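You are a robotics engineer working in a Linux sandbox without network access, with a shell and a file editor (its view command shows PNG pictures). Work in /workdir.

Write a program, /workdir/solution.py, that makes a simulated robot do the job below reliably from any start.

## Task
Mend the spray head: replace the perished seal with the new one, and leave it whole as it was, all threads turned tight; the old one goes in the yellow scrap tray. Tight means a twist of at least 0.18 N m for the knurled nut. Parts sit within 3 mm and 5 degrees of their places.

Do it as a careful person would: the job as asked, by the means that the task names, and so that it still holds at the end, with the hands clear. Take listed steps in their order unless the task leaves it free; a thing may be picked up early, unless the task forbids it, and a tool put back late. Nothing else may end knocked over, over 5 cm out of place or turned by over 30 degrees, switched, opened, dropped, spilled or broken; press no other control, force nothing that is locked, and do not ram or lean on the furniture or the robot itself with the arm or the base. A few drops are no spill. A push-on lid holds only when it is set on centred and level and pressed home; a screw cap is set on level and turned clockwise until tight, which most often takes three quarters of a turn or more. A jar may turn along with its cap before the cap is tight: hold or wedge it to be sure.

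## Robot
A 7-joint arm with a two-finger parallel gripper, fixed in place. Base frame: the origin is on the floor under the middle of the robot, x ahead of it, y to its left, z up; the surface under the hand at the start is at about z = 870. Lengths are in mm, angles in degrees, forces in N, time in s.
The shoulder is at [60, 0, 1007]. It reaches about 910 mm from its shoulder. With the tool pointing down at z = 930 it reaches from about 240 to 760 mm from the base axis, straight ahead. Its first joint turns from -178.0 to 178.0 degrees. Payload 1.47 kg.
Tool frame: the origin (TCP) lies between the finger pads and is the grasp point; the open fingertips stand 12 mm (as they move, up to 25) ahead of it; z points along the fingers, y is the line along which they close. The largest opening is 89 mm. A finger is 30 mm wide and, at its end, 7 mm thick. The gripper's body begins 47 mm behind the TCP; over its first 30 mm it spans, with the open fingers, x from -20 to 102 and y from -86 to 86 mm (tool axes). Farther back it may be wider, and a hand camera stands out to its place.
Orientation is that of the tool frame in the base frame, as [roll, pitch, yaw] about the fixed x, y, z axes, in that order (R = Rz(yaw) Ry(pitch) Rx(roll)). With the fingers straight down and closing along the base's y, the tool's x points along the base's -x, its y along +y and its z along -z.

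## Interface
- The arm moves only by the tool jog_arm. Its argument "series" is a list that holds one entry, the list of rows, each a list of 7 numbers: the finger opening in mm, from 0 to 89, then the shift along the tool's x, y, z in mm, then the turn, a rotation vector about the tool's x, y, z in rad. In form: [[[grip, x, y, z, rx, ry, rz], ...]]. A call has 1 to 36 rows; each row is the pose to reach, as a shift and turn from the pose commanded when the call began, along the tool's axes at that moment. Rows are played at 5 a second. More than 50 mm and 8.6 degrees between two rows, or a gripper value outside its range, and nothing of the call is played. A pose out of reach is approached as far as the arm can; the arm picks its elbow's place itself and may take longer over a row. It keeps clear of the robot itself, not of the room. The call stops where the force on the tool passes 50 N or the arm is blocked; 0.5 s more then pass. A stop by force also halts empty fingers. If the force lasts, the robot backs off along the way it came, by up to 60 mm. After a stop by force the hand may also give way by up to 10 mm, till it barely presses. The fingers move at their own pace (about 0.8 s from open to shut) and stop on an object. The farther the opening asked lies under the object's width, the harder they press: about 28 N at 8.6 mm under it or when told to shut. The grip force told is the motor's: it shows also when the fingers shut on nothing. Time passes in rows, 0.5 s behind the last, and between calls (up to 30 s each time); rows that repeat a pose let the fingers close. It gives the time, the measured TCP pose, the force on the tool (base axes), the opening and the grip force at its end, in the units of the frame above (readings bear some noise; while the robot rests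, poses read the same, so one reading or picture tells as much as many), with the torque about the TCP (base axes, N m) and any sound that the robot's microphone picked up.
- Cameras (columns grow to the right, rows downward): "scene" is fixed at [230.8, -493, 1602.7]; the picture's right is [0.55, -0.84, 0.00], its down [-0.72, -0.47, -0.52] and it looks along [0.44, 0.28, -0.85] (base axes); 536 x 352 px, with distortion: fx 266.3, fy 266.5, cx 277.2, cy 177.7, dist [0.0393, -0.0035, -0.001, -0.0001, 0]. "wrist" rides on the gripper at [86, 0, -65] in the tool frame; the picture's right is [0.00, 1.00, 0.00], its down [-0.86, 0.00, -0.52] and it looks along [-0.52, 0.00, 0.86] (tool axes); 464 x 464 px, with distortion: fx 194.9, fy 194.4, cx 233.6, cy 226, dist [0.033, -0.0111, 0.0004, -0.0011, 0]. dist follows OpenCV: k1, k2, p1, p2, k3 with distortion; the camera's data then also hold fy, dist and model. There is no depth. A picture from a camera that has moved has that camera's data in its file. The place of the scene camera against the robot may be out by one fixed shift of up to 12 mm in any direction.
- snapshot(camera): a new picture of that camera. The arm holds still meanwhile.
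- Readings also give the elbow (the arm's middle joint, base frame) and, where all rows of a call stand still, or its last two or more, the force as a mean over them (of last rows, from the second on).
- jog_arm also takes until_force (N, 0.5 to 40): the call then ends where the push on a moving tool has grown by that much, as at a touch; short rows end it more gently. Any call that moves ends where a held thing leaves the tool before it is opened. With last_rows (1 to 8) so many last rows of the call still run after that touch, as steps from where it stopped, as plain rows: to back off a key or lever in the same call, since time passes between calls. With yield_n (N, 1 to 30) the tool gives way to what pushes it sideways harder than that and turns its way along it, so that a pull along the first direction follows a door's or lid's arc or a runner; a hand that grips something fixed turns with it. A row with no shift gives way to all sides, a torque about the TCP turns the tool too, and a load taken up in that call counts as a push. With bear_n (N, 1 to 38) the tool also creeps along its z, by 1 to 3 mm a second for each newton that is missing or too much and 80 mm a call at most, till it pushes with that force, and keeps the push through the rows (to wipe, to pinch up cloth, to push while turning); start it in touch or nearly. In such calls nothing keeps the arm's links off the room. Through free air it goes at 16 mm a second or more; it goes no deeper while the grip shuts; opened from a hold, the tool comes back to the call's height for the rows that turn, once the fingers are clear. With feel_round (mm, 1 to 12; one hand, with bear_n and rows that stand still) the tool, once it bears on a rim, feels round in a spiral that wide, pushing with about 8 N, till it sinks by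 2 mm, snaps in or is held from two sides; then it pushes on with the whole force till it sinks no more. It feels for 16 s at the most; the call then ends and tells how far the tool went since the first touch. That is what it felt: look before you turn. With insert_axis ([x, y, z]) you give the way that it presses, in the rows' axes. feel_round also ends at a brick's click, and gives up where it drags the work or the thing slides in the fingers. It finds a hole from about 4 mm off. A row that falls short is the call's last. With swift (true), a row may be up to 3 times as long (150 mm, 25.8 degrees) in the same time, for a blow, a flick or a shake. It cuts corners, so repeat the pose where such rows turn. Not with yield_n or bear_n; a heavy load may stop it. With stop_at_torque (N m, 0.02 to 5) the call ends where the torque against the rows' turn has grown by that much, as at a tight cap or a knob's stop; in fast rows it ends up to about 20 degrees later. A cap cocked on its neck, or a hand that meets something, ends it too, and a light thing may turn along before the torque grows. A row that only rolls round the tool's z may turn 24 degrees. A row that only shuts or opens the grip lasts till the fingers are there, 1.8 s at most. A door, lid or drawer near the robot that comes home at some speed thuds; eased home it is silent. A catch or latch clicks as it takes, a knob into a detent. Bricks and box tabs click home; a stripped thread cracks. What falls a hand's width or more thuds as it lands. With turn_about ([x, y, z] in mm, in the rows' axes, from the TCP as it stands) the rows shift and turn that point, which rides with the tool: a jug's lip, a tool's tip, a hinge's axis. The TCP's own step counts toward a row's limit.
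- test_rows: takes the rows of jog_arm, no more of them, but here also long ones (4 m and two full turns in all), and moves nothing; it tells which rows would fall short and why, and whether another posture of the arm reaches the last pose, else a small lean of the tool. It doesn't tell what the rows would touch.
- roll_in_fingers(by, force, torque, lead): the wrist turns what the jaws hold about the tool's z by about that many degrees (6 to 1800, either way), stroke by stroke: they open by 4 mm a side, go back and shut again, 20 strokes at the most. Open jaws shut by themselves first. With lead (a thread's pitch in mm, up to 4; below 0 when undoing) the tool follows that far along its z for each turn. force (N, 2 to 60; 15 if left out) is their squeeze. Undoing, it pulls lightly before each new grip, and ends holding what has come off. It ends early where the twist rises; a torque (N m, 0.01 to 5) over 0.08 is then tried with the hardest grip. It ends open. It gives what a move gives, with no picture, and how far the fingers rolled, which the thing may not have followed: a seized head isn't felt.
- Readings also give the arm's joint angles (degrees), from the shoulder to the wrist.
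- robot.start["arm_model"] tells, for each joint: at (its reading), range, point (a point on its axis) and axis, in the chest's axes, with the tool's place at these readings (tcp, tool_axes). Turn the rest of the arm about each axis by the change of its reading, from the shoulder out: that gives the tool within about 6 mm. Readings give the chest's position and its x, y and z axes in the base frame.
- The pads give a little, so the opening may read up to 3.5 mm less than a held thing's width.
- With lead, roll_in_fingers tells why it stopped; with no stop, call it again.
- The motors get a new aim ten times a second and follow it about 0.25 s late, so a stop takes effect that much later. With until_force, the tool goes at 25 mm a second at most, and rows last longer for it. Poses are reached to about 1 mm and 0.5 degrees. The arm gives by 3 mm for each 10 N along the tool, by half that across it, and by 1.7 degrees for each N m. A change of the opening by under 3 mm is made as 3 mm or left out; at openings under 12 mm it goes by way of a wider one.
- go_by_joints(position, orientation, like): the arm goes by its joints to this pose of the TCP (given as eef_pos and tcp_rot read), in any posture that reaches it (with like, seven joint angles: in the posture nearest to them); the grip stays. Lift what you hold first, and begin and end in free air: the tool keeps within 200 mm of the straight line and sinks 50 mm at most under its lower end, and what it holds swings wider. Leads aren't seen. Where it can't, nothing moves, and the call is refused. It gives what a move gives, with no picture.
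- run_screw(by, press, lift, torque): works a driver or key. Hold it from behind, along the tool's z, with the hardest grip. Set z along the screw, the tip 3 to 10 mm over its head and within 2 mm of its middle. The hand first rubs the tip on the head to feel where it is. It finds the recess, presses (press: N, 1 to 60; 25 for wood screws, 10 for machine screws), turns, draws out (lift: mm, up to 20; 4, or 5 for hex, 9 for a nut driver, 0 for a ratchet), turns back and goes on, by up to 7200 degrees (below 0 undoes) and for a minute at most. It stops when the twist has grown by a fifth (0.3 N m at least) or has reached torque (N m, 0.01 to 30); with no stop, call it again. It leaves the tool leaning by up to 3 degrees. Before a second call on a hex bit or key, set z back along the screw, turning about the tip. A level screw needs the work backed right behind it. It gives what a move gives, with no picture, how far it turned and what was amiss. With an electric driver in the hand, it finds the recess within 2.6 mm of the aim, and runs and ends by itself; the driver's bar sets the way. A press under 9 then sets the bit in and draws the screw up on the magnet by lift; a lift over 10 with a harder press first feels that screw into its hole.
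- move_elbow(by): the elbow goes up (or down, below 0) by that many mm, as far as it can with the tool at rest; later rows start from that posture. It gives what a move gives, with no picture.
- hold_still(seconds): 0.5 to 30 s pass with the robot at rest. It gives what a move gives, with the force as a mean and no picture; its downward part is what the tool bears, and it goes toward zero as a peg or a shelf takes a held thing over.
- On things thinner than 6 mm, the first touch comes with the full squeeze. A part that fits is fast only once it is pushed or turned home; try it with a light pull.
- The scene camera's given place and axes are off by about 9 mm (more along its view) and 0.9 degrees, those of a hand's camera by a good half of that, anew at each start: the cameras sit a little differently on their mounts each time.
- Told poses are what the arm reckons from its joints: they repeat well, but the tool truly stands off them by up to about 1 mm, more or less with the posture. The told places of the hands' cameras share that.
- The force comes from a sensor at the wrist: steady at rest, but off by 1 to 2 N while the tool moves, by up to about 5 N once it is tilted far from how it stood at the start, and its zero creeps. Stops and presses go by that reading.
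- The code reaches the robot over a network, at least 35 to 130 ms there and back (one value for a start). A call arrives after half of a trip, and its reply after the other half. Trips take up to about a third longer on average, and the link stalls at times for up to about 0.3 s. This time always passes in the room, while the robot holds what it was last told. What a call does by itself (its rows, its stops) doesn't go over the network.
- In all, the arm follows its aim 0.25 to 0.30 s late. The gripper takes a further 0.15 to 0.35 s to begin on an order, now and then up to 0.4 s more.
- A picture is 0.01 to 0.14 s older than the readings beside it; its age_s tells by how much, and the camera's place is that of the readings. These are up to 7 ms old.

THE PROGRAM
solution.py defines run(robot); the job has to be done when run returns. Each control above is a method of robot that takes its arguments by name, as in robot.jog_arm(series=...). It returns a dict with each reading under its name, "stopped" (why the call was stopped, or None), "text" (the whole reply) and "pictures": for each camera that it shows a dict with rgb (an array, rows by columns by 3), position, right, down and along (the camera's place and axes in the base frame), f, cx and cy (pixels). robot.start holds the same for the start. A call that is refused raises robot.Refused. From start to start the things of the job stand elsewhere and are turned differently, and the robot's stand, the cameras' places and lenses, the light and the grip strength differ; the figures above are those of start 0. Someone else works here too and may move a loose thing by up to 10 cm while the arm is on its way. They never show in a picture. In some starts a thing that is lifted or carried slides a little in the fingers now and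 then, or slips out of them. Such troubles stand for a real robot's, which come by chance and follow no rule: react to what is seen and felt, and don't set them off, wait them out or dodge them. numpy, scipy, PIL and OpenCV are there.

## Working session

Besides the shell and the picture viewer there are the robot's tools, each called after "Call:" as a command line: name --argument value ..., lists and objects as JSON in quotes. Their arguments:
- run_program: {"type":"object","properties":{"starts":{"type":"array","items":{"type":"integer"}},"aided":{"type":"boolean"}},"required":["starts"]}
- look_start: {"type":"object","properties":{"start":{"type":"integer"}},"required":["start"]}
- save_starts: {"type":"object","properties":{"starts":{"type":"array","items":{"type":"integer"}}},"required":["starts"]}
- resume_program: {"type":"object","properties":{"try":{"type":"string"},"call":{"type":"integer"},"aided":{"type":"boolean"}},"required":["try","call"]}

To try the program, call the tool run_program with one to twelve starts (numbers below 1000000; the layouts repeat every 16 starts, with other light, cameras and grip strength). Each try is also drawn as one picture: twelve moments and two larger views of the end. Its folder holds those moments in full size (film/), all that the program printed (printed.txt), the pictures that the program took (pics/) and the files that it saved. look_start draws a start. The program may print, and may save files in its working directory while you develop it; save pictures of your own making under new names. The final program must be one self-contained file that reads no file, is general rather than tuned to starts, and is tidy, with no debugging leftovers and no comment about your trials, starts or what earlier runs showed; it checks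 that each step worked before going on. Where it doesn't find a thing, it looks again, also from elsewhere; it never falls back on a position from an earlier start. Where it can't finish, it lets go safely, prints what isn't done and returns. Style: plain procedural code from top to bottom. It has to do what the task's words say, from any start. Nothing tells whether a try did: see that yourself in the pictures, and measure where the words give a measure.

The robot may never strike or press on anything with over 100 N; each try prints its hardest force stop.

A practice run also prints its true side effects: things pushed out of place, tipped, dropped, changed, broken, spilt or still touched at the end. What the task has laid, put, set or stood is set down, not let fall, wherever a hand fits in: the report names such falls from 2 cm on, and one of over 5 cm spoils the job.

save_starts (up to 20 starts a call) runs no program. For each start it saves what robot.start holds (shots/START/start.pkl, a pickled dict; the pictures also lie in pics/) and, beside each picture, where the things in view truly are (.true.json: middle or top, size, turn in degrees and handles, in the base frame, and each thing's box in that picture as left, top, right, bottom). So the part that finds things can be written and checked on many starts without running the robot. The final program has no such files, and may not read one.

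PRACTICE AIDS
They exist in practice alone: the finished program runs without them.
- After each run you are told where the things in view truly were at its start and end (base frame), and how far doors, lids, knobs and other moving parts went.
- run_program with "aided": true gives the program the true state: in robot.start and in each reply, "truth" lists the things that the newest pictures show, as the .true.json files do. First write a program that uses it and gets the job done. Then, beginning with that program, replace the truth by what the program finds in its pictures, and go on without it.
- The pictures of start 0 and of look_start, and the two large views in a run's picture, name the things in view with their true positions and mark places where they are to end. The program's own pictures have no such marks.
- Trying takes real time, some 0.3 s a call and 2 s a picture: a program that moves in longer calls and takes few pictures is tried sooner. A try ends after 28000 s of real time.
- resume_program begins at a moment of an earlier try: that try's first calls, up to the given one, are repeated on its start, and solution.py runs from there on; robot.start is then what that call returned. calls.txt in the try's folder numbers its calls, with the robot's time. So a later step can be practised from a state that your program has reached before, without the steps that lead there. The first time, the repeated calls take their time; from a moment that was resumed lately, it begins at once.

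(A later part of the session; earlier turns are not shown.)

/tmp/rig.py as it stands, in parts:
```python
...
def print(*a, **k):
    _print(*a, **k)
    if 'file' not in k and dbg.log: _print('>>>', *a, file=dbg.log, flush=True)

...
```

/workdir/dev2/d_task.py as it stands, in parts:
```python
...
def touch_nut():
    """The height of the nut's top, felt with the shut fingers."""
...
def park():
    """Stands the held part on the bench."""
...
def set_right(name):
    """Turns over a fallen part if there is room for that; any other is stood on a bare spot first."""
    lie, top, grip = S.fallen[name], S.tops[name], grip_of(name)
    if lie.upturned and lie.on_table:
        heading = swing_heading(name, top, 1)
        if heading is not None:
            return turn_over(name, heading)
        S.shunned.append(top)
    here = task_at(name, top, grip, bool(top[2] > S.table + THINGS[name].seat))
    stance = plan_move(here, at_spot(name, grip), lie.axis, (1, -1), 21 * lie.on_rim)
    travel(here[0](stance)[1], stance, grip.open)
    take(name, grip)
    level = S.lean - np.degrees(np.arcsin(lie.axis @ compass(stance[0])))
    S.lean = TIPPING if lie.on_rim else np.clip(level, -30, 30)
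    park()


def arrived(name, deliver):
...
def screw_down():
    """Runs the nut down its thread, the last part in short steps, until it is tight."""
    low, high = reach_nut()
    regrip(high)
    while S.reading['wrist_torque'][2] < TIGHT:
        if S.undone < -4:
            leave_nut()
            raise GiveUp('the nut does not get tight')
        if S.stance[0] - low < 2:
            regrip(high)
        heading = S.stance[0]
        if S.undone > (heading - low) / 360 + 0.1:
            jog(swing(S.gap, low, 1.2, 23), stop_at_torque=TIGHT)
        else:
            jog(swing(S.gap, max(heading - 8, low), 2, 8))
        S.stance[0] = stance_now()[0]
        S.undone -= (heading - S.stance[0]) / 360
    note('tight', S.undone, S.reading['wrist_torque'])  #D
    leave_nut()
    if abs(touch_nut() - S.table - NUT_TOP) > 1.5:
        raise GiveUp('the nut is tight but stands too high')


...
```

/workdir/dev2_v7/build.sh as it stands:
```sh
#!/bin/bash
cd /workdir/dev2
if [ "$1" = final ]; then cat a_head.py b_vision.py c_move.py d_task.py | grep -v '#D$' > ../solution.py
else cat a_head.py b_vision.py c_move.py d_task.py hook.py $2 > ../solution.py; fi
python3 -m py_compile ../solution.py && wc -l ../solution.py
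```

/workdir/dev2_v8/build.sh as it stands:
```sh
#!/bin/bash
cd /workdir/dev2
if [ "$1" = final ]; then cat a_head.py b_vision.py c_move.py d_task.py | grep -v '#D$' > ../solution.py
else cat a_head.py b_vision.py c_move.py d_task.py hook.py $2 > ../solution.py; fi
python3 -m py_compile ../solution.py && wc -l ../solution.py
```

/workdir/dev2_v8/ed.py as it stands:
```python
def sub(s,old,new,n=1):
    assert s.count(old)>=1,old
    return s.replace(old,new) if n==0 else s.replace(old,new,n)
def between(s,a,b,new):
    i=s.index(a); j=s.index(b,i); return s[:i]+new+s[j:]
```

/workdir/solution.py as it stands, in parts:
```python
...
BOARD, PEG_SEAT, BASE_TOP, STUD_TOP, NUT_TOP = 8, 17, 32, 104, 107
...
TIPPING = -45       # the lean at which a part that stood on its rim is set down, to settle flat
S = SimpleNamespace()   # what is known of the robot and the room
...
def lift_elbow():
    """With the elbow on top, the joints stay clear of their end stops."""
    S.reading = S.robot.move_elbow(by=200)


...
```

```bash
cd /workdir/dev2; python3 - <<'EOF'
exec(open('ed.py').read())
s=open('d_task.py').read()
s=sub(s,"""    S.lean = TIPPING if lie.on_rim else np.clip(level, -30, 30)
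    park()
""","""    S.lean = TIPPING if lie.on_rim else np.clip(level, -30, 30)
    park()
    lift_elbow()
""")
s=sub(s,"    if abs(touch_nut() - S.table - NUT_TOP) > 1.5:","    if touch_nut() > S.table + NUT_TOP + 1.5:")
open('d_task.py','w').write(s)
EOF
./build.sh final; cd ..; awk 'length>120' solution.py; grep -nE 'dbg|note\(|trace\(|stage\(|#D|truth|open\(|pickle' solution.py; python3 -m pyflakes solution.py 2>&1 | head; python3 - <<'EOF'
import ast,re
src=open('/workdir/solution.py').read(); t=ast.parse(src)
names=[n.name for n in t.body if isinstance(n,(ast.FunctionDef,ast.ClassDef))]+[x.id for n in t.body if isinstance(n,ast.Assign) for tt in n.targets for x in ast.walk(tt) if isinstance(x,ast.Name)]
print([n for n in names if len(re.findall(r'\b'+n+r'\b',src))<2])
for f in t.body:
    if isinstance(f,ast.FunctionDef):
        st={x.id for x in ast.walk(f) if isinstance(x,ast.Name) and isinstance(x.ctx,ast.Store)}; ld={x.id for x in ast.walk(f) if isinstance(x,ast.Name) and isinstance(x.ctx,ast.Load)}
        if st-ld-{'_'}: print(f.name,st-ld-{'_'})
EOF
diff final_v2.py solution.py; cp solution.py final_v3.py; python3 -c "
for s in (118401,229602,331203,442404,553605,664806,776007,887208,998409,109610,220811,332012,443213,554414,665615,776816): print(s,s%16,end='; ')"
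```

```text
1553 ../solution.py
python3.13: No module named pyflakes
[]
574c574,577
<     """Goes to a pose through free air: straight if there is room, else by a ramp, else higher and farther out."""
---
>     """Goes to a pose through free air.
> 
>     It goes straight if there is room, else by a ramp, else higher and farther out, else by turning in the open.
>     """
587a591,594
>     in_the_open = at_height((S.head + S.peg) / 2 + 170 * S.out, high)
>     for near, far in product((0, 70), repeat=2):
>         routes.append([(at_height(start + near * S.out, high), first), (in_the_open, first * [1, 0]),
>                        (in_the_open, stance * [1, 0]), (at_height(place + far * S.out, high), stance), (place, stance)])
725c732
<     mark('beyond', S.peg + 500 * along, S.table + 270, (200, 200), yaw=bearing(along))
---
>     mark('beyond', S.peg + 500 * along + 75 * S.out, S.table + 270, (200, 275), yaw=bearing(along))
837c844
<     """A picture with the hand over this point, or as little farther from the cabinet as it has room."""
---
>     """A picture with the hand over this point, or as little off it toward open space as gives it room."""
839,840c846,849
<     for outward in range(0, 121, 20):
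<         place = at_height(point + outward * S.out, S.table + NUT_TOP + 55)
---
>     along = np.cross(UP, S.out)
>     along *= np.sign((S.head - point) @ along)
>     for outward, inward in sorted(product(range(0, 121, 20), range(0, 126, 25)), key=sum):
>         place = at_height(point + outward * S.out + inward * along, S.table + NUT_TOP + 55)
1050c1059,1064
<         stance = plan_move(here, target(name, grip))
---
>         try:
>             stance = plan_move(here, target(name, grip))
>         except GiveUp:
>             if on_head:
>                 raise
>             raise missed(name, 'lies too cramped for its usual grip') from None
1146,1147c1160,1163
<     points = [p for p in points[distances(points + 2 * UP, (name, 'board')) > 58]
<               if all(apart(p, q) > 30 for q in S.shunned)]
---
>     spots = sorted((apart(p, S.head) + 2000 * max(clutter(p) - 0.02, 0) + (free < 58) * (480 - 4 * free), tuple(p))
>                    for p, free in zip(points, distances(points + 2 * UP, (name, 'board')))
>                    if free > THINGS[name].radius + 20 and apart(p, SHOULDER) > 270
>                    and all(apart(p, q) > 30 for q in S.shunned))
1149c1165
<     for point in sorted(points, key=lambda p: apart(p, S.head) + 2000 * max(clutter(p) - 0.02, 0)):
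---
>     for least, (_, point) in product((8, 0), spots):
1151c1167
<         if apart(point, SHOULDER) > 270 and best_stance(task_at(name, top, grip, False), lean)[2] > 8:
---
>         if best_stance(task_at(name, top, grip, False), lean)[2] > least:
1290c1306
<     """Lowers the part that has found its way in; tells whether it went all the way."""
---
>     """Lowers the part that has found its way in; tells whether it is far enough on to settle by its weight."""
1295,1296c1311,1312
<             return True
<     return False
---
>             break
>     return off < 4
1351a1368
>     lift_elbow()
1465c1482
<     if abs(touch_nut() - S.table - NUT_TOP) > 1.5:
---
>     if touch_nut() > S.table + NUT_TOP + 1.5:
118401 1; 229602 2; 331203 3; 442404 4; 553605 5; 664806 6; 776007 7; 887208 8; 998409 9; 109610 10; 220811 11; 332012 12; 443213 13; 554414 14; 665615 15; 776816 0; 
```

Call:
run_program --starts '[776816,118401,331203,442404,553605,664806,776007,887208,109610,332012,443213,665615]'

```text
start 776816: the program ran to its end; ended at 1029 s after 500 calls; force stops 0; side effects: none; picture: runs/053_start776816/film.png
truly, at the start (base frame, mm): spray head middle [678.0, -150.0, 926.0], turned -137.0 degrees; new seal middle [610.0, -247.0, 891.0], turned -137.0 degrees; spray plate middle [678.0, -150.0, 950.0], turned -137.0 degrees; guard ring middle [678.0, -150.0, 955.0], turned -137.0 degrees; knurled nut middle [678.0, -150.0, 968.0], turned -137.0 degrees; yellow scrap tray top [528.0, -180.0, 882.0], turned 89.0 degrees
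truly, at the end (base frame, mm): spray head middle [680.0, -149.0, 926.0], turned -137.0 degrees; spray plate middle [679.0, -150.0, 950.0], turned -140.0 degrees; guard ring middle [678.0, -150.0, 955.0], turned -146.0 degrees; knurled nut middle [680.0, -149.0, 968.0], turned -146.0 degrees; perished seal middle [530.0, -181.0, 886.0], turned -172.0 degrees; yellow scrap tray top [529.0, -180.0, 882.0], turned 89.0 degrees; repair board middle [651.0, -161.0, 882.0], turned -137.0 degrees; scrap tray middle [529.0, -180.0, 887.0], turned 89.0 degrees; laundry plug fuse drawer middle [820.0, -198.0, 1030.0], slid to -0.0 (shut 0.0, open 135.0); urn lid knob drawer middle [820.0, -198.0, 1115.0], slid to 0.0 (shut 0.0, open 135.0); laundry control knob drawer middle [693.0, -325.0, 1030.0], slid to 0.0 (shut 0.0, open 135.0); urn control knob drawer middle [693.0, -325.0, 1115.0], slid to -0.0 (shut 0.0, open 135.0); peeler control knob drawer middle [820.0, -198.0, 1200.0], slid to 0.0 (shut 0.0, open 135.0); peeler hose tail drawer middle [693.0, -325.0, 1200.0], slid to 0.0 (shut 0.0, open 135.0); sink sealing ring drawer middle [820.0, -198.0, 1285.0], slid to -0.0 (shut 0.0, open 135.0); laundry sealing ring drawer middle [948.0, -71.0, 1030.0], slid to 0.0 (shut 0.0, open 135.0)
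truly, parts that move: peeler hose tail drawer slides from 0 (shut) to 135 (open) mm: 0 at the start, 0 to 0 on the way, 0 at the end; urn plug fuse drawer slides from 0 (shut) to 135 (open) mm: 0 at the start, 0 to 0 on the way, 0 at the end; urn control knob drawer slides from 0 (shut) to 135 (open) mm: -0 at the start, -0 to -0 on the way, -0 at the end; sink table foot drawer slides from 0 (shut) to 135 (open) mm: 0 at the start, 0 to 0 on the way, 0 at the end; sink hose tail drawer slides from 0 (shut) to 135 (open) mm: 0 at the start, 0 to 0 on the way, 0 at the end; laundry table foot drawer slides from 0 (shut) to 135 (open) mm: 0 at the start, 0 to 0 on the way, 0 at the end; laundry control knob drawer slides from 0 (shut) to 135 (open) mm: 0 at the start, 0 to 0 on the way, 0 at the end; peeler table foot drawer slides from 0 (shut) to 135 (open) mm: 0 at the start, 0 to 0 on the way, 0 at the end
The spray head is mended.

start 118401: the program ran to its end; ended at 541 s after 311 calls; force stops 0; side effects: none; picture: runs/053_start118401/film.png
truly, at the start (base frame, mm): spray head middle [614.0, -161.0, 926.0], turned -145.0 degrees; new seal middle [567.0, -267.0, 891.0], turned -135.0 degrees; spray plate middle [614.0, -161.0, 950.0], turned -145.0 degrees; guard ring middle [614.0, -161.0, 955.0], turned -145.0 degrees; knurled nut middle [614.0, -161.0, 968.0], turned -145.0 degrees; yellow scrap tray top [488.0, -297.0, 882.0], turned -135.0 degrees; scrap tray middle [488.0, -297.0, 887.0], turned -135.0 degrees; repair board middle [605.0, -180.0, 882.0], turned -135.0 degrees; steel parts dish middle [318.0, -318.0, 891.0], turned -135.0 degrees; peeler hose tail drawer middle [693.0, -396.0, 1200.0], slid to 0.0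 (shut 0.0, open 135.0)
truly, at the end (base frame, mm): spray head middle [614.0, -162.0, 926.0], turned -145.0 degrees; spray plate middle [614.0, -163.0, 950.0], turned -157.0 degrees; guard ring middle [614.0, -163.0, 955.0], turned -149.0 degrees; knurled nut middle [614.0, -162.0, 968.0], turned -93.0 degrees; perished seal middle [486.0, -299.0, 886.0], turned 145.0 degrees; yellow scrap tray top [488.0, -298.0, 882.0], turned -135.0 degrees; repair board middle [604.0, -181.0, 882.0], turned -135.0 degrees; scrap tray middle [488.0, -298.0, 887.0], turned -135.0 degrees; laundry plug fuse drawer middle [820.0, -269.0, 1030.0], slid to -0.0 (shut 0.0, open 135.0); urn lid knob drawer middle [820.0, -269.0, 1115.0], slid to 0.0 (shut 0.0, open 135.0); laundry control knob drawer middle [693.0, -396.0, 1030.0], slid to 0.0 (shut 0.0, open 135.0); urn control knob drawer middle [693.0, -396.0, 1115.0], slid to -0.0 (shut 0.0, open 135.0); steel parts dish middle [318.0, -318.0, 891.0], turned -135.0 degrees; peeler control knob drawer middle [820.0, -269.0, 1200.0], slid to 0.0 (shut 0.0, open 135.0); peeler hose tail drawer middle [693.0, -396.0, 1200.0], slid to 0.0 (shut 0.0, open 135.0); sink sealing ring drawer middle [820.0, -269.0, 1285.0], slid to -0.0 (shut 0.0, open 135.0)
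truly, parts that move: peeler hose tail drawer slides from 0 (shut) to 135 (open) mm: 0 at the start, 0 to 0 on the way, 0 at the end; peeler table foot drawer slides from 0 (shut) to 135 (open) mm: 0 at the start, 0 to 0 on the way, 0 at the end; urn plug fuse drawer slides from 0 (shut) to 135 (open) mm: 0 at the start, 0 to 0 on the way, 0 at the end; urn control knob drawer slides from 0 (shut) to 135 (open) mm: -0 at the start, -0 to -0 on the way, -0 at the end; sink hose tail drawer slides from 0 (shut) to 135 (open) mm: 0 at the start, 0 to 0 on the way, 0 at the end; laundry plug fuse drawer slides from 0 (shut) to 135 (open) mm: -0 at the start, -0 to -0 on the way, -0 at the end; urn lid knob drawer slides from 0 (shut) to 135 (open) mm: 0 at the start, 0 to 0 on the way, 0 at the end; laundry control knob drawer slides from 0 (shut) to 135 (open) mm: 0 at the start, 0 to 0 on the way, 0 at the end
The spray head is mended.

start 331203: the program ran to its end; ended at 522 s after 304 calls; force stops 0; side effects: none; picture: runs/053_start331203/film.png
truly, at the start (base frame, mm): spray head middle [510.0, -359.0, 926.0], turned -141.0 degrees; new seal middle [426.0, -479.0, 891.0], turned -135.0 degrees; spray plate middle [510.0, -359.0, 950.0], turned -141.0 degrees; guard ring middle [510.0, -359.0, 955.0], turned -141.0 degrees; knurled nut middle [510.0, -359.0, 968.0], turned -141.0 degrees; yellow scrap tray top [346.0, -509.0, 882.0], turned -135.0 degrees; steel parts dish middle [177.0, -530.0, 891.0], turned -135.0 degrees
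truly, at the end (base frame, mm): spray head middle [510.0, -361.0, 926.0], turned -141.0 degrees; spray plate middle [509.0, -361.0, 950.0], turned -149.0 degrees; guard ring middle [509.0, -361.0, 955.0], turned -149.0 degrees; knurled nut middle [510.0, -361.0, 968.0], turned -87.0 degrees; perished seal middle [347.0, -510.0, 886.0], turned -90.0 degrees; yellow scrap tray top [346.0, -510.0, 882.0], turned -135.0 degrees; repair board middle [463.0, -393.0, 882.0], turned -135.0 degrees; scrap tray middle [346.0, -510.0, 887.0], turned -135.0 degrees; laundry plug fuse drawer middle [679.0, -481.0, 1030.0], slid to -0.0 (shut 0.0, open 135.0); urn lid knob drawer middle [679.0, -481.0, 1115.0], slid to 0.0 (shut 0.0, open 135.0); peeler control knob drawer middle [679.0, -481.0, 1200.0], slid to 0.0 (shut 0.0, open 135.0); laundry control knob drawer middle [552.0, -608.0, 1030.0], slid to 0.0 (shut 0.0, open 135.0); urn control knob drawer middle [552.0, -608.0, 1115.0], slid to -0.0 (shut 0.0, open 135.0); peeler hose tail drawer middle [552.0, -608.0, 1200.0], slid to 0.0 (shut 0.0, open 135.0); laundry sealing ring drawer middle [806.0, -354.0, 1030.0], slid to 0.0 (shut 0.0, open 135.0); urn sealing ring drawer middle [806.0, -354.0, 1115.0], slid to 0.0 (shut 0.0, open 135.0)
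truly, parts that move: laundry plug fuse drawer slides from 0 (shut) to 135 (open) mm: -0 at the start, -0 to -0 on the way, -0 at the end; urn lid knob drawer slides from 0 (shut) to 135 (open) mm: 0 at the start, 0 to 0 on the way, 0 at the end; laundry control knob drawer slides from 0 (shut) to 135 (open) mm: 0 at the start, 0 to 0 on the way, 0 at the end; peeler control knob drawer slides from 0 (shut) to 135 (open) mm: 0 at the start, 0 to 0 on the way, 0 at the end; urn control knob drawer slides from 0 (shut) to 135 (open) mm: -0 at the start, -0 to -0 on the way, -0 at the end; laundry sealing ring drawer slides from 0 (shut) to 135 (open) mm: 0 at the start, 0 to 0 on the way, 0 at the end; urn sealing ring drawer slides from 0 (shut) to 135 (open) mm: 0 at the start, 0 to 0 on the way, 0 at the end; peeler hose tail drawer slides from 0 (shut) to 135 (open) mm: 0 at the start, 0 to 0 on the way, 0 at the end
The spray head is mended.

start 442404: the program ran to its end; ended at 572 s after 302 calls; force stops 0; side effects: none; picture: runs/053_start442404/film.png
truly, at the start (base frame, mm): spray head middle [644.0, -148.0, 926.0], turned -121.0 degrees; new seal middle [567.0, -267.0, 891.0], turned -135.0 degrees; spray plate middle [644.0, -148.0, 950.0], turned -121.0 degrees; guard ring middle [644.0, -148.0, 955.0], turned -121.0 degrees; knurled nut middle [644.0, -148.0, 968.0], turned -121.0 degrees; yellow scrap tray top [488.0, -297.0, 882.0], turned -135.0 degrees; scrap tray middle [488.0, -297.0, 887.0], turned -135.0 degrees; repair board middle [605.0, -180.0, 882.0], turned -135.0 degrees; steel parts dish middle [318.0, -318.0, 891.0], turned -135.0 degrees
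truly, at the end (base frame, mm): spray head middle [645.0, -148.0, 926.0], turned -122.0 degrees; spray plate middle [645.0, -147.0, 950.0], turned -131.0 degrees; guard ring middle [645.0, -147.0, 955.0], turned -131.0 degrees; knurled nut middle [645.0, -148.0, 968.0], turned -68.0 degrees; perished seal middle [488.0, -297.0, 886.0], turned 166.0 degrees; yellow scrap tray top [488.0, -297.0, 882.0], turned -135.0 degrees; repair board middle [605.0, -180.0, 882.0], turned -135.0 degrees; scrap tray middle [488.0, -297.0, 887.0], turned -135.0 degrees; laundry plug fuse drawer middle [820.0, -269.0, 1030.0], slid to -0.0 (shut 0.0, open 135.0); urn lid knob drawer middle [820.0, -269.0, 1115.0], slid to 0.0 (shut 0.0, open 135.0); laundry control knob drawer middle [693.0, -396.0, 1030.0], slid to 0.0 (shut 0.0, open 135.0); peeler control knob drawer middle [820.0, -269.0, 1200.0], slid to 0.0 (shut 0.0, open 135.0); urn control knob drawer middle [693.0, -396.0, 1115.0], slid to -0.0 (shut 0.0, open 135.0); laundry sealing ring drawer middle [948.0, -141.0, 1030.0], slid to 0.0 (shut 0.0, open 135.0); urn sealing ring drawer middle [948.0, -141.0, 1115.0], slid to 0.0 (shut 0.0, open 135.0); sink sealing ring drawer middle [820.0, -269.0, 1285.0], slid to -0.0 (shut 0.0, open 135.0)
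truly, parts that move: peeler table foot drawer slides from 0 (shut) to 135 (open) mm: 0 at the start, 0 to 0 on the way, 0 at the end; urn plug fuse drawer slides from 0 (shut) to 135 (open) mm: 0 at the start, 0 to 0 on the way, 0 at the end; peeler hose tail drawer slides from 0 (shut) to 135 (open) mm: 0 at the start, 0 to 0 on the way, 0 at the end; urn control knob drawer slides from 0 (shut) to 135 (open) mm: -0 at the start, -0 to -0 on the way, -0 at the end; laundry plug fuse drawer slides from 0 (shut) to 135 (open) mm: -0 at the start, -0 to -0 on the way, -0 at the end; urn lid knob drawer slides from 0 (shut) to 135 (open) mm: 0 at the start, 0 to 0 on the way, 0 at the end; laundry control knob drawer slides from 0 (shut) to 135 (open) mm: 0 at the start, 0 to 0 on the way, 0 at the end; peeler control knob drawer slides from 0 (shut) to 135 (open) mm: 0 at the start, 0 to 0 on the way, 0 at the end
The spray head is mended.

start 553605: the program ran to its end; ended at 539 s after 314 calls; force stops 0; side effects: none; picture: runs/053_start553605/film.png
truly, at the start (base frame, mm): spray head middle [432.0, -441.0, 926.0], turned -133.0 degrees; new seal middle [355.0, -550.0, 891.0], turned -135.0 degrees; spray plate middle [432.0, -441.0, 950.0], turned -133.0 degrees; guard ring middle [432.0, -441.0, 955.0], turned -133.0 degrees; knurled nut middle [433.0, -441.0, 968.0], turned -133.0 degrees; yellow scrap tray top [276.0, -580.0, 882.0], turned -135.0 degrees; steel parts dish middle [106.0, -601.0, 891.0], turned -135.0 degrees; scrap tray middle [276.0, -580.0, 887.0], turned -135.0 degrees
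truly, at the end (base frame, mm): spray head middle [433.0, -442.0, 926.0], turned -134.0 degrees; spray plate middle [433.0, -442.0, 950.0], turned -142.0 degrees; guard ring middle [433.0, -442.0, 955.0], turned -136.0 degrees; knurled nut middle [433.0, -442.0, 968.0], turned -84.0 degrees; perished seal middle [276.0, -580.0, 886.0], turned -73.0 degrees; yellow scrap tray top [276.0, -580.0, 882.0], turned -135.0 degrees; repair board middle [393.0, -463.0, 882.0], turned -135.0 degrees; scrap tray middle [276.0, -580.0, 887.0], turned -135.0 degrees; laundry plug fuse drawer middle [608.0, -552.0, 1030.0], slid to -0.0 (shut 0.0, open 135.0); urn lid knob drawer middle [608.0, -552.0, 1115.0], slid to 0.0 (shut 0.0, open 135.0); laundry control knob drawer middle [481.0, -679.0, 1030.0], slid to 0.0 (shut 0.0, open 135.0); urn control knob drawer middle [481.0, -679.0, 1115.0], slid to -0.0 (shut 0.0, open 135.0); peeler control knob drawer middle [608.0, -552.0, 1200.0], slid to 0.0 (shut 0.0, open 135.0); peeler hose tail drawer middle [481.0, -679.0, 1200.0], slid to 0.0 (shut 0.0, open 135.0); laundry sealing ring drawer middle [735.0, -424.0, 1030.0], slid to 0.0 (shut 0.0, open 135.0); steel parts dish middle [106.0, -601.0, 891.0], turned -135.0 degrees
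truly, parts that move: peeler control knob drawer slides from 0 (shut) to 135 (open) mm: 0 at the start, 0 to 0 on the way, 0 at the end; laundry plug fuse drawer slides from 0 (shut) to 135 (open) mm: -0 at the start, -0 to -0 on the way, -0 at the end; urn lid knob drawer slides from 0 (shut) to 135 (open) mm: 0 at the start, 0 to 0 on the way, 0 at the end; laundry control knob drawer slides from 0 (shut) to 135 (open) mm: 0 at the start, 0 to 0 on the way, 0 at the end; urn control knob drawer slides from 0 (shut) to 135 (open) mm: -0 at the start, -0 to -0 on the way, -0 at the end; peeler hose tail drawer slides from 0 (shut) to 135 (open) mm: 0 at the start, 0 to 0 on the way, 0 at the end; laundry sealing ring drawer slides from 0 (shut) to 135 (open) mm: 0 at the start, 0 to 0 on the way, 0 at the end; urn sealing ring drawer slides from 0 (shut) to 135 (open) mm: 0 at the start, 0 to 0 on the way, 0 at the end
The spray head is mended.

start 664806: the program ran to its end; ended at 535 s after 309 calls; force stops 0; side effects: none; picture: runs/053_start664806/film.png
truly, at the start (base frame, mm): spray head middle [555.0, -202.0, 926.0], turned -135.0 degrees; new seal middle [532.0, -303.0, 891.0], turned -135.0 degrees; spray plate middle [555.0, -202.0, 950.0], turned -135.0 degrees; guard ring middle [555.0, -202.0, 955.0], turned -135.0 degrees; knurled nut middle [555.0, -202.0, 968.0], turned -135.0 degrees; yellow scrap tray top [453.0, -332.0, 882.0], turned -135.0 degrees; scrap tray middle [453.0, -332.0, 887.0], turned -135.0 degrees; peeler hose tail drawer middle [658.0, -431.0, 1200.0], slid to 0.0 (shut 0.0, open 135.0); urn control knob drawer middle [658.0, -431.0, 1115.0], slid to -0.0 (shut 0.0, open 135.0); repair board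 middle [569.0, -216.0, 882.0], turned -135.0 degrees; steel parts dish middle [283.0, -354.0, 891.0], turned -135.0 degrees; sink hose tail drawer middle [658.0, -431.0, 1285.0], slid to 0.0 (shut 0.0, open 135.0); laundry control knob drawer middle [658.0, -431.0, 1030.0], slid to 0.0 (shut 0.0, open 135.0); peeler table foot drawer middle [530.0, -559.0, 1200.0], slid to 0.0 (shut 0.0, open 135.0); urn plug fuse drawer middle [530.0, -559.0, 1115.0], slid to 0.0 (shut 0.0, open 135.0); table foot middle [553.0, -524.0, 1029.0], turned 114.0 degrees
truly, at the end (base frame, mm): spray head middle [555.0, -200.0, 926.0], turned -135.0 degrees; spray plate middle [556.0, -199.0, 950.0], turned -144.0 degrees; guard ring middle [556.0, -200.0, 955.0], turned -145.0 degrees; knurled nut middle [555.0, -200.0, 968.0], turned -89.0 degrees; perished seal middle [452.0, -332.0, 886.0], turned 155.0 degrees; yellow scrap tray top [453.0, -332.0, 882.0], turned -135.0 degrees; repair board middle [569.0, -215.0, 882.0], turned -135.0 degrees; scrap tray middle [453.0, -332.0, 887.0], turned -135.0 degrees; steel parts dish middle [283.0, -354.0, 891.0], turned -135.0 degrees; laundry plug fuse drawer middle [785.0, -304.0, 1030.0], slid to -0.0 (shut 0.0, open 135.0); laundry control knob drawer middle [658.0, -431.0, 1030.0], slid to 0.0 (shut 0.0, open 135.0); urn lid knob drawer middle [785.0, -304.0, 1115.0], slid to 0.0 (shut 0.0, open 135.0); urn control knob drawer middle [658.0, -431.0, 1115.0], slid to -0.0 (shut 0.0, open 135.0); peeler control knob drawer middle [785.0, -304.0, 1200.0], slid to 0.0 (shut 0.0, open 135.0); peeler hose tail drawer middle [658.0, -431.0, 1200.0], slid to 0.0 (shut 0.0, open 135.0); sink sealing ring drawer middle [785.0, -304.0, 1285.0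], slid to -0.0 (shut 0.0, open 135.0)
truly, parts that move: peeler hose tail drawer slides from 0 (shut) to 135 (open) mm: 0 at the start, 0 to 0 on the way, 0 at the end; urn control knob drawer slides from 0 (shut) to 135 (open) mm: -0 at the start, -0 to -0 on the way, -0 at the end; sink hose tail drawer slides from 0 (shut) to 135 (open) mm: 0 at the start, 0 to 0 on the way, 0 at the end; laundry control knob drawer slides from 0 (shut) to 135 (open) mm: 0 at the start, 0 to 0 on the way, 0 at the end; peeler table foot drawer slides from 0 (shut) to 135 (open) mm: 0 at the start, 0 to 0 on the way, 0 at the end; urn plug fuse drawer slides from 0 (shut) to 135 (open) mm: 0 at the start, 0 to 0 on the way, 0 at the end; laundry plug fuse drawer slides from 0 (shut) to 135 (open) mm: -0 at the start, -0 to -0 on the way, -0 at the end; urn lid knob drawer slides from 0 (shut) to 135 (open) mm: 0 at the start, 0 to 0 on the way, 0 at the end
The spray head is mended.

start 776007: the program ran to its end; ended at 537 s after 304 calls; force stops 0; side effects: none; picture: runs/053_start776007/film.png
truly, at the start (base frame, mm): spray head middle [675.0, -250.0, 926.0], turned -125.0 degrees; new seal middle [602.0, -373.0, 891.0], turned -135.0 degrees; spray plate middle [675.0, -250.0, 950.0], turned -125.0 degrees; guard ring middle [675.0, -250.0, 955.0], turned -125.0 degrees; knurled nut middle [675.0, -250.0, 968.0], turned -125.0 degrees; yellow scrap tray top [521.0, -305.0, 882.0], turned -112.0 degrees; steel parts dish middle [354.0, -424.0, 891.0], turned -135.0 degrees; scrap tray middle [521.0, -305.0, 887.0], turned -112.0 degrees
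truly, at the end (base frame, mm): spray head middle [673.0, -250.0, 926.0], turned -125.0 degrees; spray plate middle [673.0, -250.0, 950.0], turned -131.0 degrees; guard ring middle [673.0, -251.0, 955.0], turned -125.0 degrees; knurled nut middle [673.0, -250.0, 968.0], turned -69.0 degrees; perished seal middle [519.0, -307.0, 886.0], turned -172.0 degrees; yellow scrap tray top [520.0, -305.0, 882.0], turned -112.0 degrees; repair board middle [639.0, -287.0, 882.0], turned -135.0 degrees; scrap tray middle [520.0, -305.0, 887.0], turned -112.0 degrees; laundry plug fuse drawer middle [856.0, -375.0, 1030.0], slid to -0.0 (shut 0.0, open 135.0); urn lid knob drawer middle [856.0, -375.0, 1115.0], slid to 0.0 (shut 0.0, open 135.0); laundry control knob drawer middle [728.0, -502.0, 1030.0], slid to 0.0 (shut 0.0, open 135.0); peeler control knob drawer middle [856.0, -375.0, 1200.0], slid to 0.0 (shut 0.0, open 135.0); urn control knob drawer middle [728.0, -502.0, 1115.0], slid to -0.0 (shut 0.0, open 135.0); peeler hose tail drawer middle [728.0, -502.0, 1200.0], slid to 0.0 (shut 0.0, open 135.0); steel parts dish middle [354.0, -424.0, 891.0], turned -135.0 degrees; laundry sealing ring drawer middle [983.0, -248.0, 1030.0], slid to 0.0 (shut 0.0, open 135.0)
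truly, parts that move: laundry plug fuse drawer slides from 0 (shut) to 135 (open) mm: -0 at the start, -0 to -0 on the way, -0 at the end; urn lid knob drawer slides from 0 (shut) to 135 (open) mm: 0 at the start, 0 to 0 on the way, 0 at the end; laundry control knob drawer slides from 0 (shut) to 135 (open) mm: 0 at the start, 0 to 0 on the way, 0 at the end; urn control knob drawer slides from 0 (shut) to 135 (open) mm: -0 at the start, -0 to -0 on the way, -0 at the end; peeler control knob drawer slides from 0 (shut) to 135 (open) mm: 0 at the start, 0 to 0 on the way, 0 at the end; peeler hose tail drawer slides from 0 (shut) to 135 (open) mm: 0 at the start, 0 to 0 on the way, 0 at the end; laundry sealing ring drawer slides from 0 (shut) to 135 (open) mm: 0 at the start, 0 to 0 on the way, 0 at the end; urn sealing ring drawer slides from 0 (shut) to 135 (open) mm: 0 at the start, 0 to 0 on the way, 0 at the end
The spray head is mended.

start 887208: the program ran to its end; ended at 535 s after 314 calls; force stops 0; side effects: none; picture: runs/053_start887208/film.png
truly, at the start (base frame, mm): spray head middle [591.0, -125.0, 926.0], turned -150.0 degrees; new seal middle [496.0, -267.0, 891.0], turned -135.0 degrees; spray plate middle [591.0, -125.0, 950.0], turned -150.0 degrees; guard ring middle [591.0, -125.0, 955.0], turned -150.0 degrees; knurled nut middle [591.0, -125.0, 968.0], turned -150.0 degrees; yellow scrap tray top [415.0, -203.0, 882.0], turned 89.0 degrees; scrap tray middle [415.0, -203.0, 887.0], turned 89.0 degrees; steel parts dish middle [247.0, -318.0, 891.0], turned -135.0 degrees; repair board middle [534.0, -180.0, 882.0], turned -135.0 degrees; urn control knob drawer middle [622.0, -396.0, 1115.0], slid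 to -0.0 (shut 0.0, open 135.0); peeler hose tail drawer middle [622.0, -396.0, 1200.0], slid to 0.0 (shut 0.0, open 135.0); laundry control knob drawer middle [622.0, -396.0, 1030.0], slid to 0.0 (shut 0.0, open 135.0); urn plug fuse drawer middle [495.0, -523.0, 1115.0], slid to 0.0 (shut 0.0, open 135.0); sink hose tail drawer middle [622.0, -396.0, 1285.0], slid to 0.0 (shut 0.0, open 135.0); peeler table foot drawer middle [495.0, -523.0, 1200.0], slid to 0.0 (shut 0.0, open 135.0); laundry table foot drawer middle [495.0, -523.0, 1030.0], slid to 0.0 (shut 0.0, open 135.0)
truly, at the end (base frame, mm): spray head middle [590.0, -128.0, 926.0], turned -151.0 degrees; spray plate middle [590.0, -128.0, 950.0], turned -154.0 degrees; guard ring middle [590.0, -128.0, 955.0], turned -154.0 degrees; knurled nut middle [590.0, -128.0, 968.0], turned -98.0 degrees; perished seal middle [414.0, -206.0, 886.0], turned -177.0 degrees; yellow scrap tray top [415.0, -205.0, 882.0], turned 89.0 degrees; repair board middle [533.0, -182.0, 882.0], turned -135.0 degrees; scrap tray middle [415.0, -205.0, 887.0], turned 89.0 degrees; laundry plug fuse drawer middle [750.0, -269.0, 1030.0], slid to -0.0 (shut 0.0, open 135.0); urn lid knob drawer middle [750.0, -269.0, 1115.0], slid to 0.0 (shut 0.0, open 135.0); peeler control knob drawer middle [750.0, -269.0, 1200.0], slid to 0.0 (shut 0.0, open 135.0); spray head leaflet middle [730.0, 218.0, 1003.0], turned -135.0 degrees; laundry control knob drawer middle [622.0, -396.0, 1030.0], slid to 0.0 (shut 0.0, open 135.0); urn control knob drawer middle [622.0, -396.0, 1115.0], slid to -0.0 (shut 0.0, open 135.0); laundry sealing ring drawer middle [877.0, -141.0, 1030.0], slid to 0.0 (shut 0.0, open 135.0); urn sealing ring drawer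 middle [877.0, -141.0, 1115.0], slid to 0.0 (shut 0.0, open 135.0)
truly, parts that move: urn control knob drawer slides from 0 (shut) to 135 (open) mm: -0 at the start, -0 to -0 on the way, -0 at the end; peeler hose tail drawer slides from 0 (shut) to 135 (open) mm: 0 at the start, 0 to 0 on the way, 0 at the end; laundry control knob drawer slides from 0 (shut) to 135 (open) mm: 0 at the start, 0 to 0 on the way, 0 at the end; urn plug fuse drawer slides from 0 (shut) to 135 (open) mm: 0 at the start, 0 to 0 on the way, 0 at the end; sink hose tail drawer slides from 0 (shut) to 135 (open) mm: 0 at the start, 0 to 0 on the way, 0 at the end; peeler table foot drawer slides from 0 (shut) to 135 (open) mm: 0 at the start, 0 to 0 on the way, 0 at the end; laundry table foot drawer slides from 0 (shut) to 135 (open) mm: 0 at the start, 0 to 0 on the way, 0 at the end; sink table foot drawer slides from 0 (shut) to 135 (open) mm: 0 at the start, 0 to 0 on the way, 0 at the end
The spray head is mended.

start 109610: the program ran to its end; ended at 567 s after 311 calls; force stops 0; side effects: none; picture: runs/053_start109610/film.png
truly, at the start (base frame, mm): spray head middle [628.0, -91.0, 926.0], turned -121.0 degrees; new seal middle [567.0, -197.0, 891.0], turned -135.0 degrees; spray plate middle [628.0, -91.0, 950.0], turned -121.0 degrees; guard ring middle [628.0, -91.0, 955.0], turned -121.0 degrees; knurled nut middle [628.0, -91.0, 968.0], turned -121.0 degrees; yellow scrap tray top [488.0, -226.0, 882.0], turned -135.0 degrees; repair board middle [605.0, -110.0, 882.0], turned -135.0 degrees; scrap tray middle [488.0, -226.0, 887.0], turned -135.0 degrees
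truly, at the end (base frame, mm): spray head middle [629.0, -93.0, 926.0], turned -121.0 degrees; spray plate middle [629.0, -93.0, 950.0], turned -128.0 degrees; guard ring middle [629.0, -93.0, 955.0], turned -123.0 degrees; knurled nut middle [629.0, -93.0, 968.0], turned -70.0 degrees; perished seal middle [488.0, -228.0, 886.0], turned 169.0 degrees; yellow scrap tray top [488.0, -227.0, 882.0], turned -135.0 degrees; repair board middle [605.0, -111.0, 882.0], turned -135.0 degrees; scrap tray middle [488.0, -227.0, 887.0], turned -135.0 degrees; laundry plug fuse drawer middle [820.0, -198.0, 1030.0], slid to -0.0 (shut 0.0, open 135.0); urn lid knob drawer middle [820.0, -198.0, 1115.0], slid to 0.0 (shut 0.0, open 135.0); laundry control knob drawer middle [693.0, -325.0, 1030.0], slid to 0.0 (shut 0.0, open 135.0); urn control knob drawer middle [693.0, -325.0, 1115.0], slid to -0.0 (shut 0.0, open 135.0); peeler control knob drawer middle [820.0, -198.0, 1200.0], slid to 0.0 (shut 0.0, open 135.0); peeler hose tail drawer middle [693.0, -325.0, 1200.0], slid to 0.0 (shut 0.0, open 135.0); steel parts dish middle [318.0, -247.0, 891.0], turned -135.0 degrees; laundry sealing ring drawer middle [948.0, -71.0, 1030.0], slid to 0.0 (shut 0.0, open 135.0)
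truly, parts that move: peeler hose tail drawer slides from 0 (shut) to 135 (open) mm: 0 at the start, 0 to 0 on the way, 0 at the end; urn plug fuse drawer slides from 0 (shut) to 135 (open) mm: 0 at the start, 0 to 0 on the way, 0 at the end; urn control knob drawer slides from 0 (shut) to 135 (open) mm: -0 at the start, -0 to -0 on the way, -0 at the end; laundry table foot drawer slides from 0 (shut) to 135 (open) mm: 0 at the start, 0 to 0 on the way, 0 at the end; laundry control knob drawer slides from 0 (shut) to 135 (open) mm: 0 at the start, 0 to 0 on the way, 0 at the end; peeler table foot drawer slides from 0 (shut) to 135 (open) mm: 0 at the start, 0 to 0 on the way, 0 at the end; sink table foot drawer slides from 0 (shut) to 135 (open) mm: 0 at the start, 0 to 0 on the way, 0 at the end; peeler tap washer drawer slides from 0 (shut) to 135 (open) mm: 0 at the start, 0 to 0 on the way, 0 at the end
The spray head is mended.

start 332012: the program ran to its end; ended at 555 s after 306 calls; force stops 0; side effects: none; picture: runs/053_start332012/film.png
truly, at the start (base frame, mm): spray head middle [657.0, -130.0, 926.0], turned -136.0 degrees; new seal middle [602.0, -232.0, 891.0], turned -135.0 degrees; spray plate middle [657.0, -130.0, 950.0], turned -136.0 degrees; guard ring middle [657.0, -130.0, 955.0], turned -136.0 degrees; knurled nut middle [657.0, -130.0, 968.0], turned -136.0 degrees; yellow scrap tray top [621.0, -307.0, 879.0], turned 136.0 degrees; steel parts dish middle [354.0, -283.0, 891.0], turned -135.0 degrees; peeler table foot drawer middle [601.0, -488.0, 1200.0], slid to 0.0 (shut 0.0, open 135.0); sink table foot drawer middle [601.0, -488.0, 1285.0], slid to 0.0 (shut 0.0, open 135.0); urn plug fuse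 drawer middle [601.0, -488.0, 1115.0], slid to 0.0 (shut 0.0, open 135.0); peeler hose tail drawer middle [728.0, -361.0, 1200.0], slid to 0.0 (shut 0.0, open 135.0); sink hose tail drawer middle [728.0, -361.0, 1285.0], slid to 0.0 (shut 0.0, open 135.0); laundry table foot drawer middle [601.0, -488.0, 1030.0], slid to 0.0 (shut 0.0, open 135.0); urn control knob drawer middle [728.0, -361.0, 1115.0], slid to -0.0 (shut 0.0, open 135.0); peeler tap washer drawer middle [474.0, -615.0, 1200.0], slid to 0.0 (shut 0.0, open 135.0); sink control knob drawer middle [474.0, -615.0, 1285.0], slid to -0.0 (shut 0.0, open 135.0)
truly, at the end (base frame, mm): spray head middle [657.0, -128.0, 926.0], turned -136.0 degrees; spray plate middle [657.0, -128.0, 950.0], turned -141.0 degrees; guard ring middle [657.0, -128.0, 955.0], turned -141.0 degrees; knurled nut middle [657.0, -128.0, 968.0], turned -86.0 degrees; perished seal middle [625.0, -310.0, 882.0], turned -133.0 degrees; yellow scrap tray top [622.0, -307.0, 879.0], turned 135.0 degrees; repair board middle [640.0, -144.0, 882.0], turned -135.0 degrees; scrap tray middle [623.0, -308.0, 884.0], turned 135.0 degrees; laundry plug fuse drawer middle [856.0, -233.0, 1030.0], slid to -0.0 (shut 0.0, open 135.0); urn lid knob drawer middle [856.0, -233.0, 1115.0], slid to 0.0 (shut 0.0, open 135.0); laundry control knob drawer middle [728.0, -361.0, 1030.0], slid to 0.0 (shut 0.0, open 135.0); urn control knob drawer middle [728.0, -361.0, 1115.0], slid to -0.0 (shut 0.0, open 135.0); peeler control knob drawer middle [856.0, -233.0, 1200.0], slid to 0.0 (shut 0.0, open 135.0); steel parts dish middle [354.0, -283.0, 891.0], turned -135.0 degrees; sink sealing ring drawer middle [856.0, -233.0, 1285.0], slid to -0.0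 (shut 0.0, open 135.0); laundry sealing ring drawer middle [983.0, -106.0, 1030.0], slid to 0.0 (shut 0.0, open 135.0)
truly, parts that move: peeler table foot drawer slides from 0 (shut) to 135 (open) mm: 0 at the start, 0 to 0 on the way, 0 at the end; sink table foot drawer slides from 0 (shut) to 135 (open) mm: 0 at the start, 0 to 0 on the way, 0 at the end; urn plug fuse drawer slides from 0 (shut) to 135 (open) mm: 0 at the start, 0 to 0 on the way, 0 at the end; peeler hose tail drawer slides from 0 (shut) to 135 (open) mm: 0 at the start, 0 to 0 on the way, 0 at the end; sink hose tail drawer slides from 0 (shut) to 135 (open) mm: 0 at the start, 0 to 0 on the way, 0 at the end; laundry table foot drawer slides from 0 (shut) to 135 (open) mm: 0 at the start, 0 to 0 on the way, 0 at the end; urn control knob drawer slides from 0 (shut) to 135 (open) mm: -0 at the start, -0 to -0 on the way, -0 at the end; peeler tap washer drawer slides from 0 (shut) to 135 (open) mm: 0 at the start, 0 to 0 on the way, 0 at the end
The spray head is mended.

start 443213: the program ran to its end; ended at 539 s after 300 calls; force stops 0; side effects: none; picture: runs/053_start443213/film.png
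truly, at the start (base frame, mm): spray head middle [638.0, -234.0, 926.0], turned -128.0 degrees; new seal middle [567.0, -338.0, 891.0], turned -135.0 degrees; spray plate middle [638.0, -234.0, 950.0], turned -128.0 degrees; guard ring middle [638.0, -234.0, 955.0], turned -128.0 degrees; knurled nut middle [638.0, -234.0, 968.0], turned -128.0 degrees; yellow scrap tray top [488.0, -368.0, 882.0], turned -135.0 degrees; scrap tray middle [488.0, -368.0, 887.0], turned -135.0 degrees; peeler hose tail drawer middle [693.0, -467.0, 1200.0], slid to 0.0 (shut 0.0, open 135.0); steel parts dish middle [318.0, -389.0, 891.0], turned -135.0 degrees; repair board middle [605.0, -251.0, 882.0], turned -135.0 degrees; urn control knob drawer middle [693.0, -467.0, 1115.0], slid to -0.0 (shut 0.0, open 135.0); sink hose tail drawer middle [693.0, -467.0, 1285.0], slid to 0.0 (shut 0.0, open 135.0); laundry control knob drawer middle [693.0, -467.0, 1030.0], slid to 0.0 (shut 0.0, open 135.0); peeler table foot drawer middle [566.0, -594.0, 1200.0], slid to 0.0 (shut 0.0, open 135.0); urn plug fuse drawer middle [566.0, -594.0, 1115.0], slid to 0.0 (shut 0.0, open 135.0); table foot middle [588.0, -560.0, 1029.0], turned 114.0 degrees
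truly, at the end (base frame, mm): spray head middle [638.0, -235.0, 926.0], turned -128.0 degrees; spray plate middle [639.0, -235.0, 950.0], turned -130.0 degrees; guard ring middle [639.0, -235.0, 955.0], turned -140.0 degrees; knurled nut middle [638.0, -235.0, 968.0], turned -69.0 degrees; perished seal middle [486.0, -368.0, 886.0], turned 161.0 degrees; yellow scrap tray top [488.0, -368.0, 882.0], turned -135.0 degrees; repair board middle [605.0, -252.0, 882.0], turned -135.0 degrees; scrap tray middle [488.0, -368.0, 887.0], turned -135.0 degrees; laundry plug fuse drawer middle [820.0, -339.0, 1030.0], slid to -0.0 (shut 0.0, open 135.0); urn lid knob drawer middle [820.0, -339.0, 1115.0], slid to 0.0 (shut 0.0, open 135.0); laundry control knob drawer middle [693.0, -467.0, 1030.0], slid to 0.0 (shut 0.0, open 135.0); urn control knob drawer middle [693.0, -467.0, 1115.0], slid to -0.0 (shut 0.0, open 135.0); peeler control knob drawer middle [820.0, -339.0, 1200.0], slid to 0.0 (shut 0.0, open 135.0); peeler hose tail drawer middle [693.0, -467.0, 1200.0], slid to 0.0 (shut 0.0, open 135.0); steel parts dish middle [318.0, -389.0, 891.0], turned -135.0 degrees; sink sealing ring drawer middle [820.0, -339.0, 1285.0], slid to -0.0 (shut 0.0, open 135.0)
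truly, parts that move: peeler hose tail drawer slides from 0 (shut) to 135 (open) mm: 0 at the start, 0 to 0 on the way, 0 at the end; urn control knob drawer slides from 0 (shut) to 135 (open) mm: -0 at the start, -0 to -0 on the way, -0 at the end; sink hose tail drawer slides from 0 (shut) to 135 (open) mm: 0 at the start, 0 to 0 on the way, 0 at the end; laundry control knob drawer slides from 0 (shut) to 135 (open) mm: 0 at the start, 0 to 0 on the way, 0 at the end; peeler table foot drawer slides from 0 (shut) to 135 (open) mm: 0 at the start, 0 to 0 on the way, 0 at the end; urn plug fuse drawer slides from 0 (shut) to 135 (open) mm: 0 at the start, 0 to 0 on the way, 0 at the end; laundry plug fuse drawer slides from 0 (shut) to 135 (open) mm: -0 at the start, -0 to -0 on the way, -0 at the end; urn lid knob drawer slides from 0 (shut) to 135 (open) mm: 0 at the start, 0 to 0 on the way, 0 at the end
The spray head is mended.

start 665615: the program ran to its end; ended at 138 s after 90 calls; force stops 0; side effects: none; picture: runs/053_start665615/film.png
truly, at the start (base frame, mm): spray head middle [517.0, -193.0, 926.0], turned -131.0 degrees; new seal middle [461.0, -303.0, 891.0], turned -135.0 degrees; spray plate middle [517.0, -193.0, 950.0], turned -131.0 degrees; guard ring middle [517.0, -193.0, 955.0], turned -131.0 degrees; knurled nut middle [517.0, -193.0, 968.0], turned -131.0 degrees; yellow scrap tray top [382.0, -332.0, 882.0], turned -135.0 degrees; peeler hose tail drawer middle [587.0, -431.0, 1200.0], slid to 0.0 (shut 0.0, open 135.0); sink hose tail drawer middle [587.0, -431.0, 1285.0], slid to 0.0 (shut 0.0, open 135.0); urn control knob drawer middle [587.0, -431.0, 1115.0], slid to -0.0 (shut 0.0, open 135.0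); peeler table foot drawer middle [460.0, -559.0, 1200.0], slid to 0.0 (shut 0.0, open 135.0); sink table foot drawer middle [460.0, -559.0, 1285.0], slid to 0.0 (shut 0.0, open 135.0); scrap tray middle [382.0, -332.0, 887.0], turned -135.0 degrees; urn plug fuse drawer middle [460.0, -559.0, 1115.0], slid to 0.0 (shut 0.0, open 135.0); steel parts dish middle [212.0, -354.0, 891.0], turned -135.0 degrees; laundry control knob drawer middle [587.0, -431.0, 1030.0], slid to 0.0 (shut 0.0, open 135.0); repair board middle [499.0, -216.0, 882.0], turned -135.0 degrees
truly, at the end (base frame, mm): spray head middle [517.0, -193.0, 926.0], turned -131.0 degrees; new seal middle [461.0, -303.0, 891.0], turned -135.0 degrees; spray plate middle [517.0, -193.0, 950.0], turned -131.0 degrees; guard ring middle [517.0, -193.0, 955.0], turned -131.0 degrees; knurled nut middle [517.0, -193.0, 968.0], turned -131.0 degrees; yellow scrap tray top [382.0, -332.0, 882.0], turned -135.0 degrees; repair board middle [499.0, -216.0, 882.0], turned -135.0 degrees; scrap tray middle [382.0, -332.0, 887.0], turned -135.0 degrees; steel parts dish middle [212.0, -354.0, 891.0], turned -135.0 degrees
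truly, parts that move: peeler hose tail drawer slides from 0 (shut) to 135 (open) mm: 0 at the start, 0 to 0 on the way, 0 at the end; sink hose tail drawer slides from 0 (shut) to 135 (open) mm: 0 at the start, 0 to 0 on the way, 0 at the end; urn control knob drawer slides from 0 (shut) to 135 (open) mm: -0 at the start, -0 to -0 on the way, -0 at the end; peeler table foot drawer slides from 0 (shut) to 135 (open) mm: 0 at the start, 0 to 0 on the way, 0 at the end; sink table foot drawer slides from 0 (shut) to 135 (open) mm: 0 at the start, 0 to 0 on the way, 0 at the end; urn plug fuse drawer slides from 0 (shut) to 135 (open) mm: 0 at the start, 0 to 0 on the way, 0 at the end; laundry control knob drawer slides from 0 (shut) to 135 (open) mm: 0 at the start, 0 to 0 on the way, 0 at the end; peeler control knob drawer slides from 0 (shut) to 135 (open) mm: 0 at the start, 0 to 0 on the way, 0 at the end
the spray head has moved; trying again
the spray head has moved; trying again
the spray head has moved; trying again
the spray head has moved; trying again
the spray head has moved; trying again
Stopped: calibrate kept failing. Not done: scrap the old seal, fit the new seal, fit the disc, fit the plate, fit the ring, fit the nut, tighten the nut.
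```

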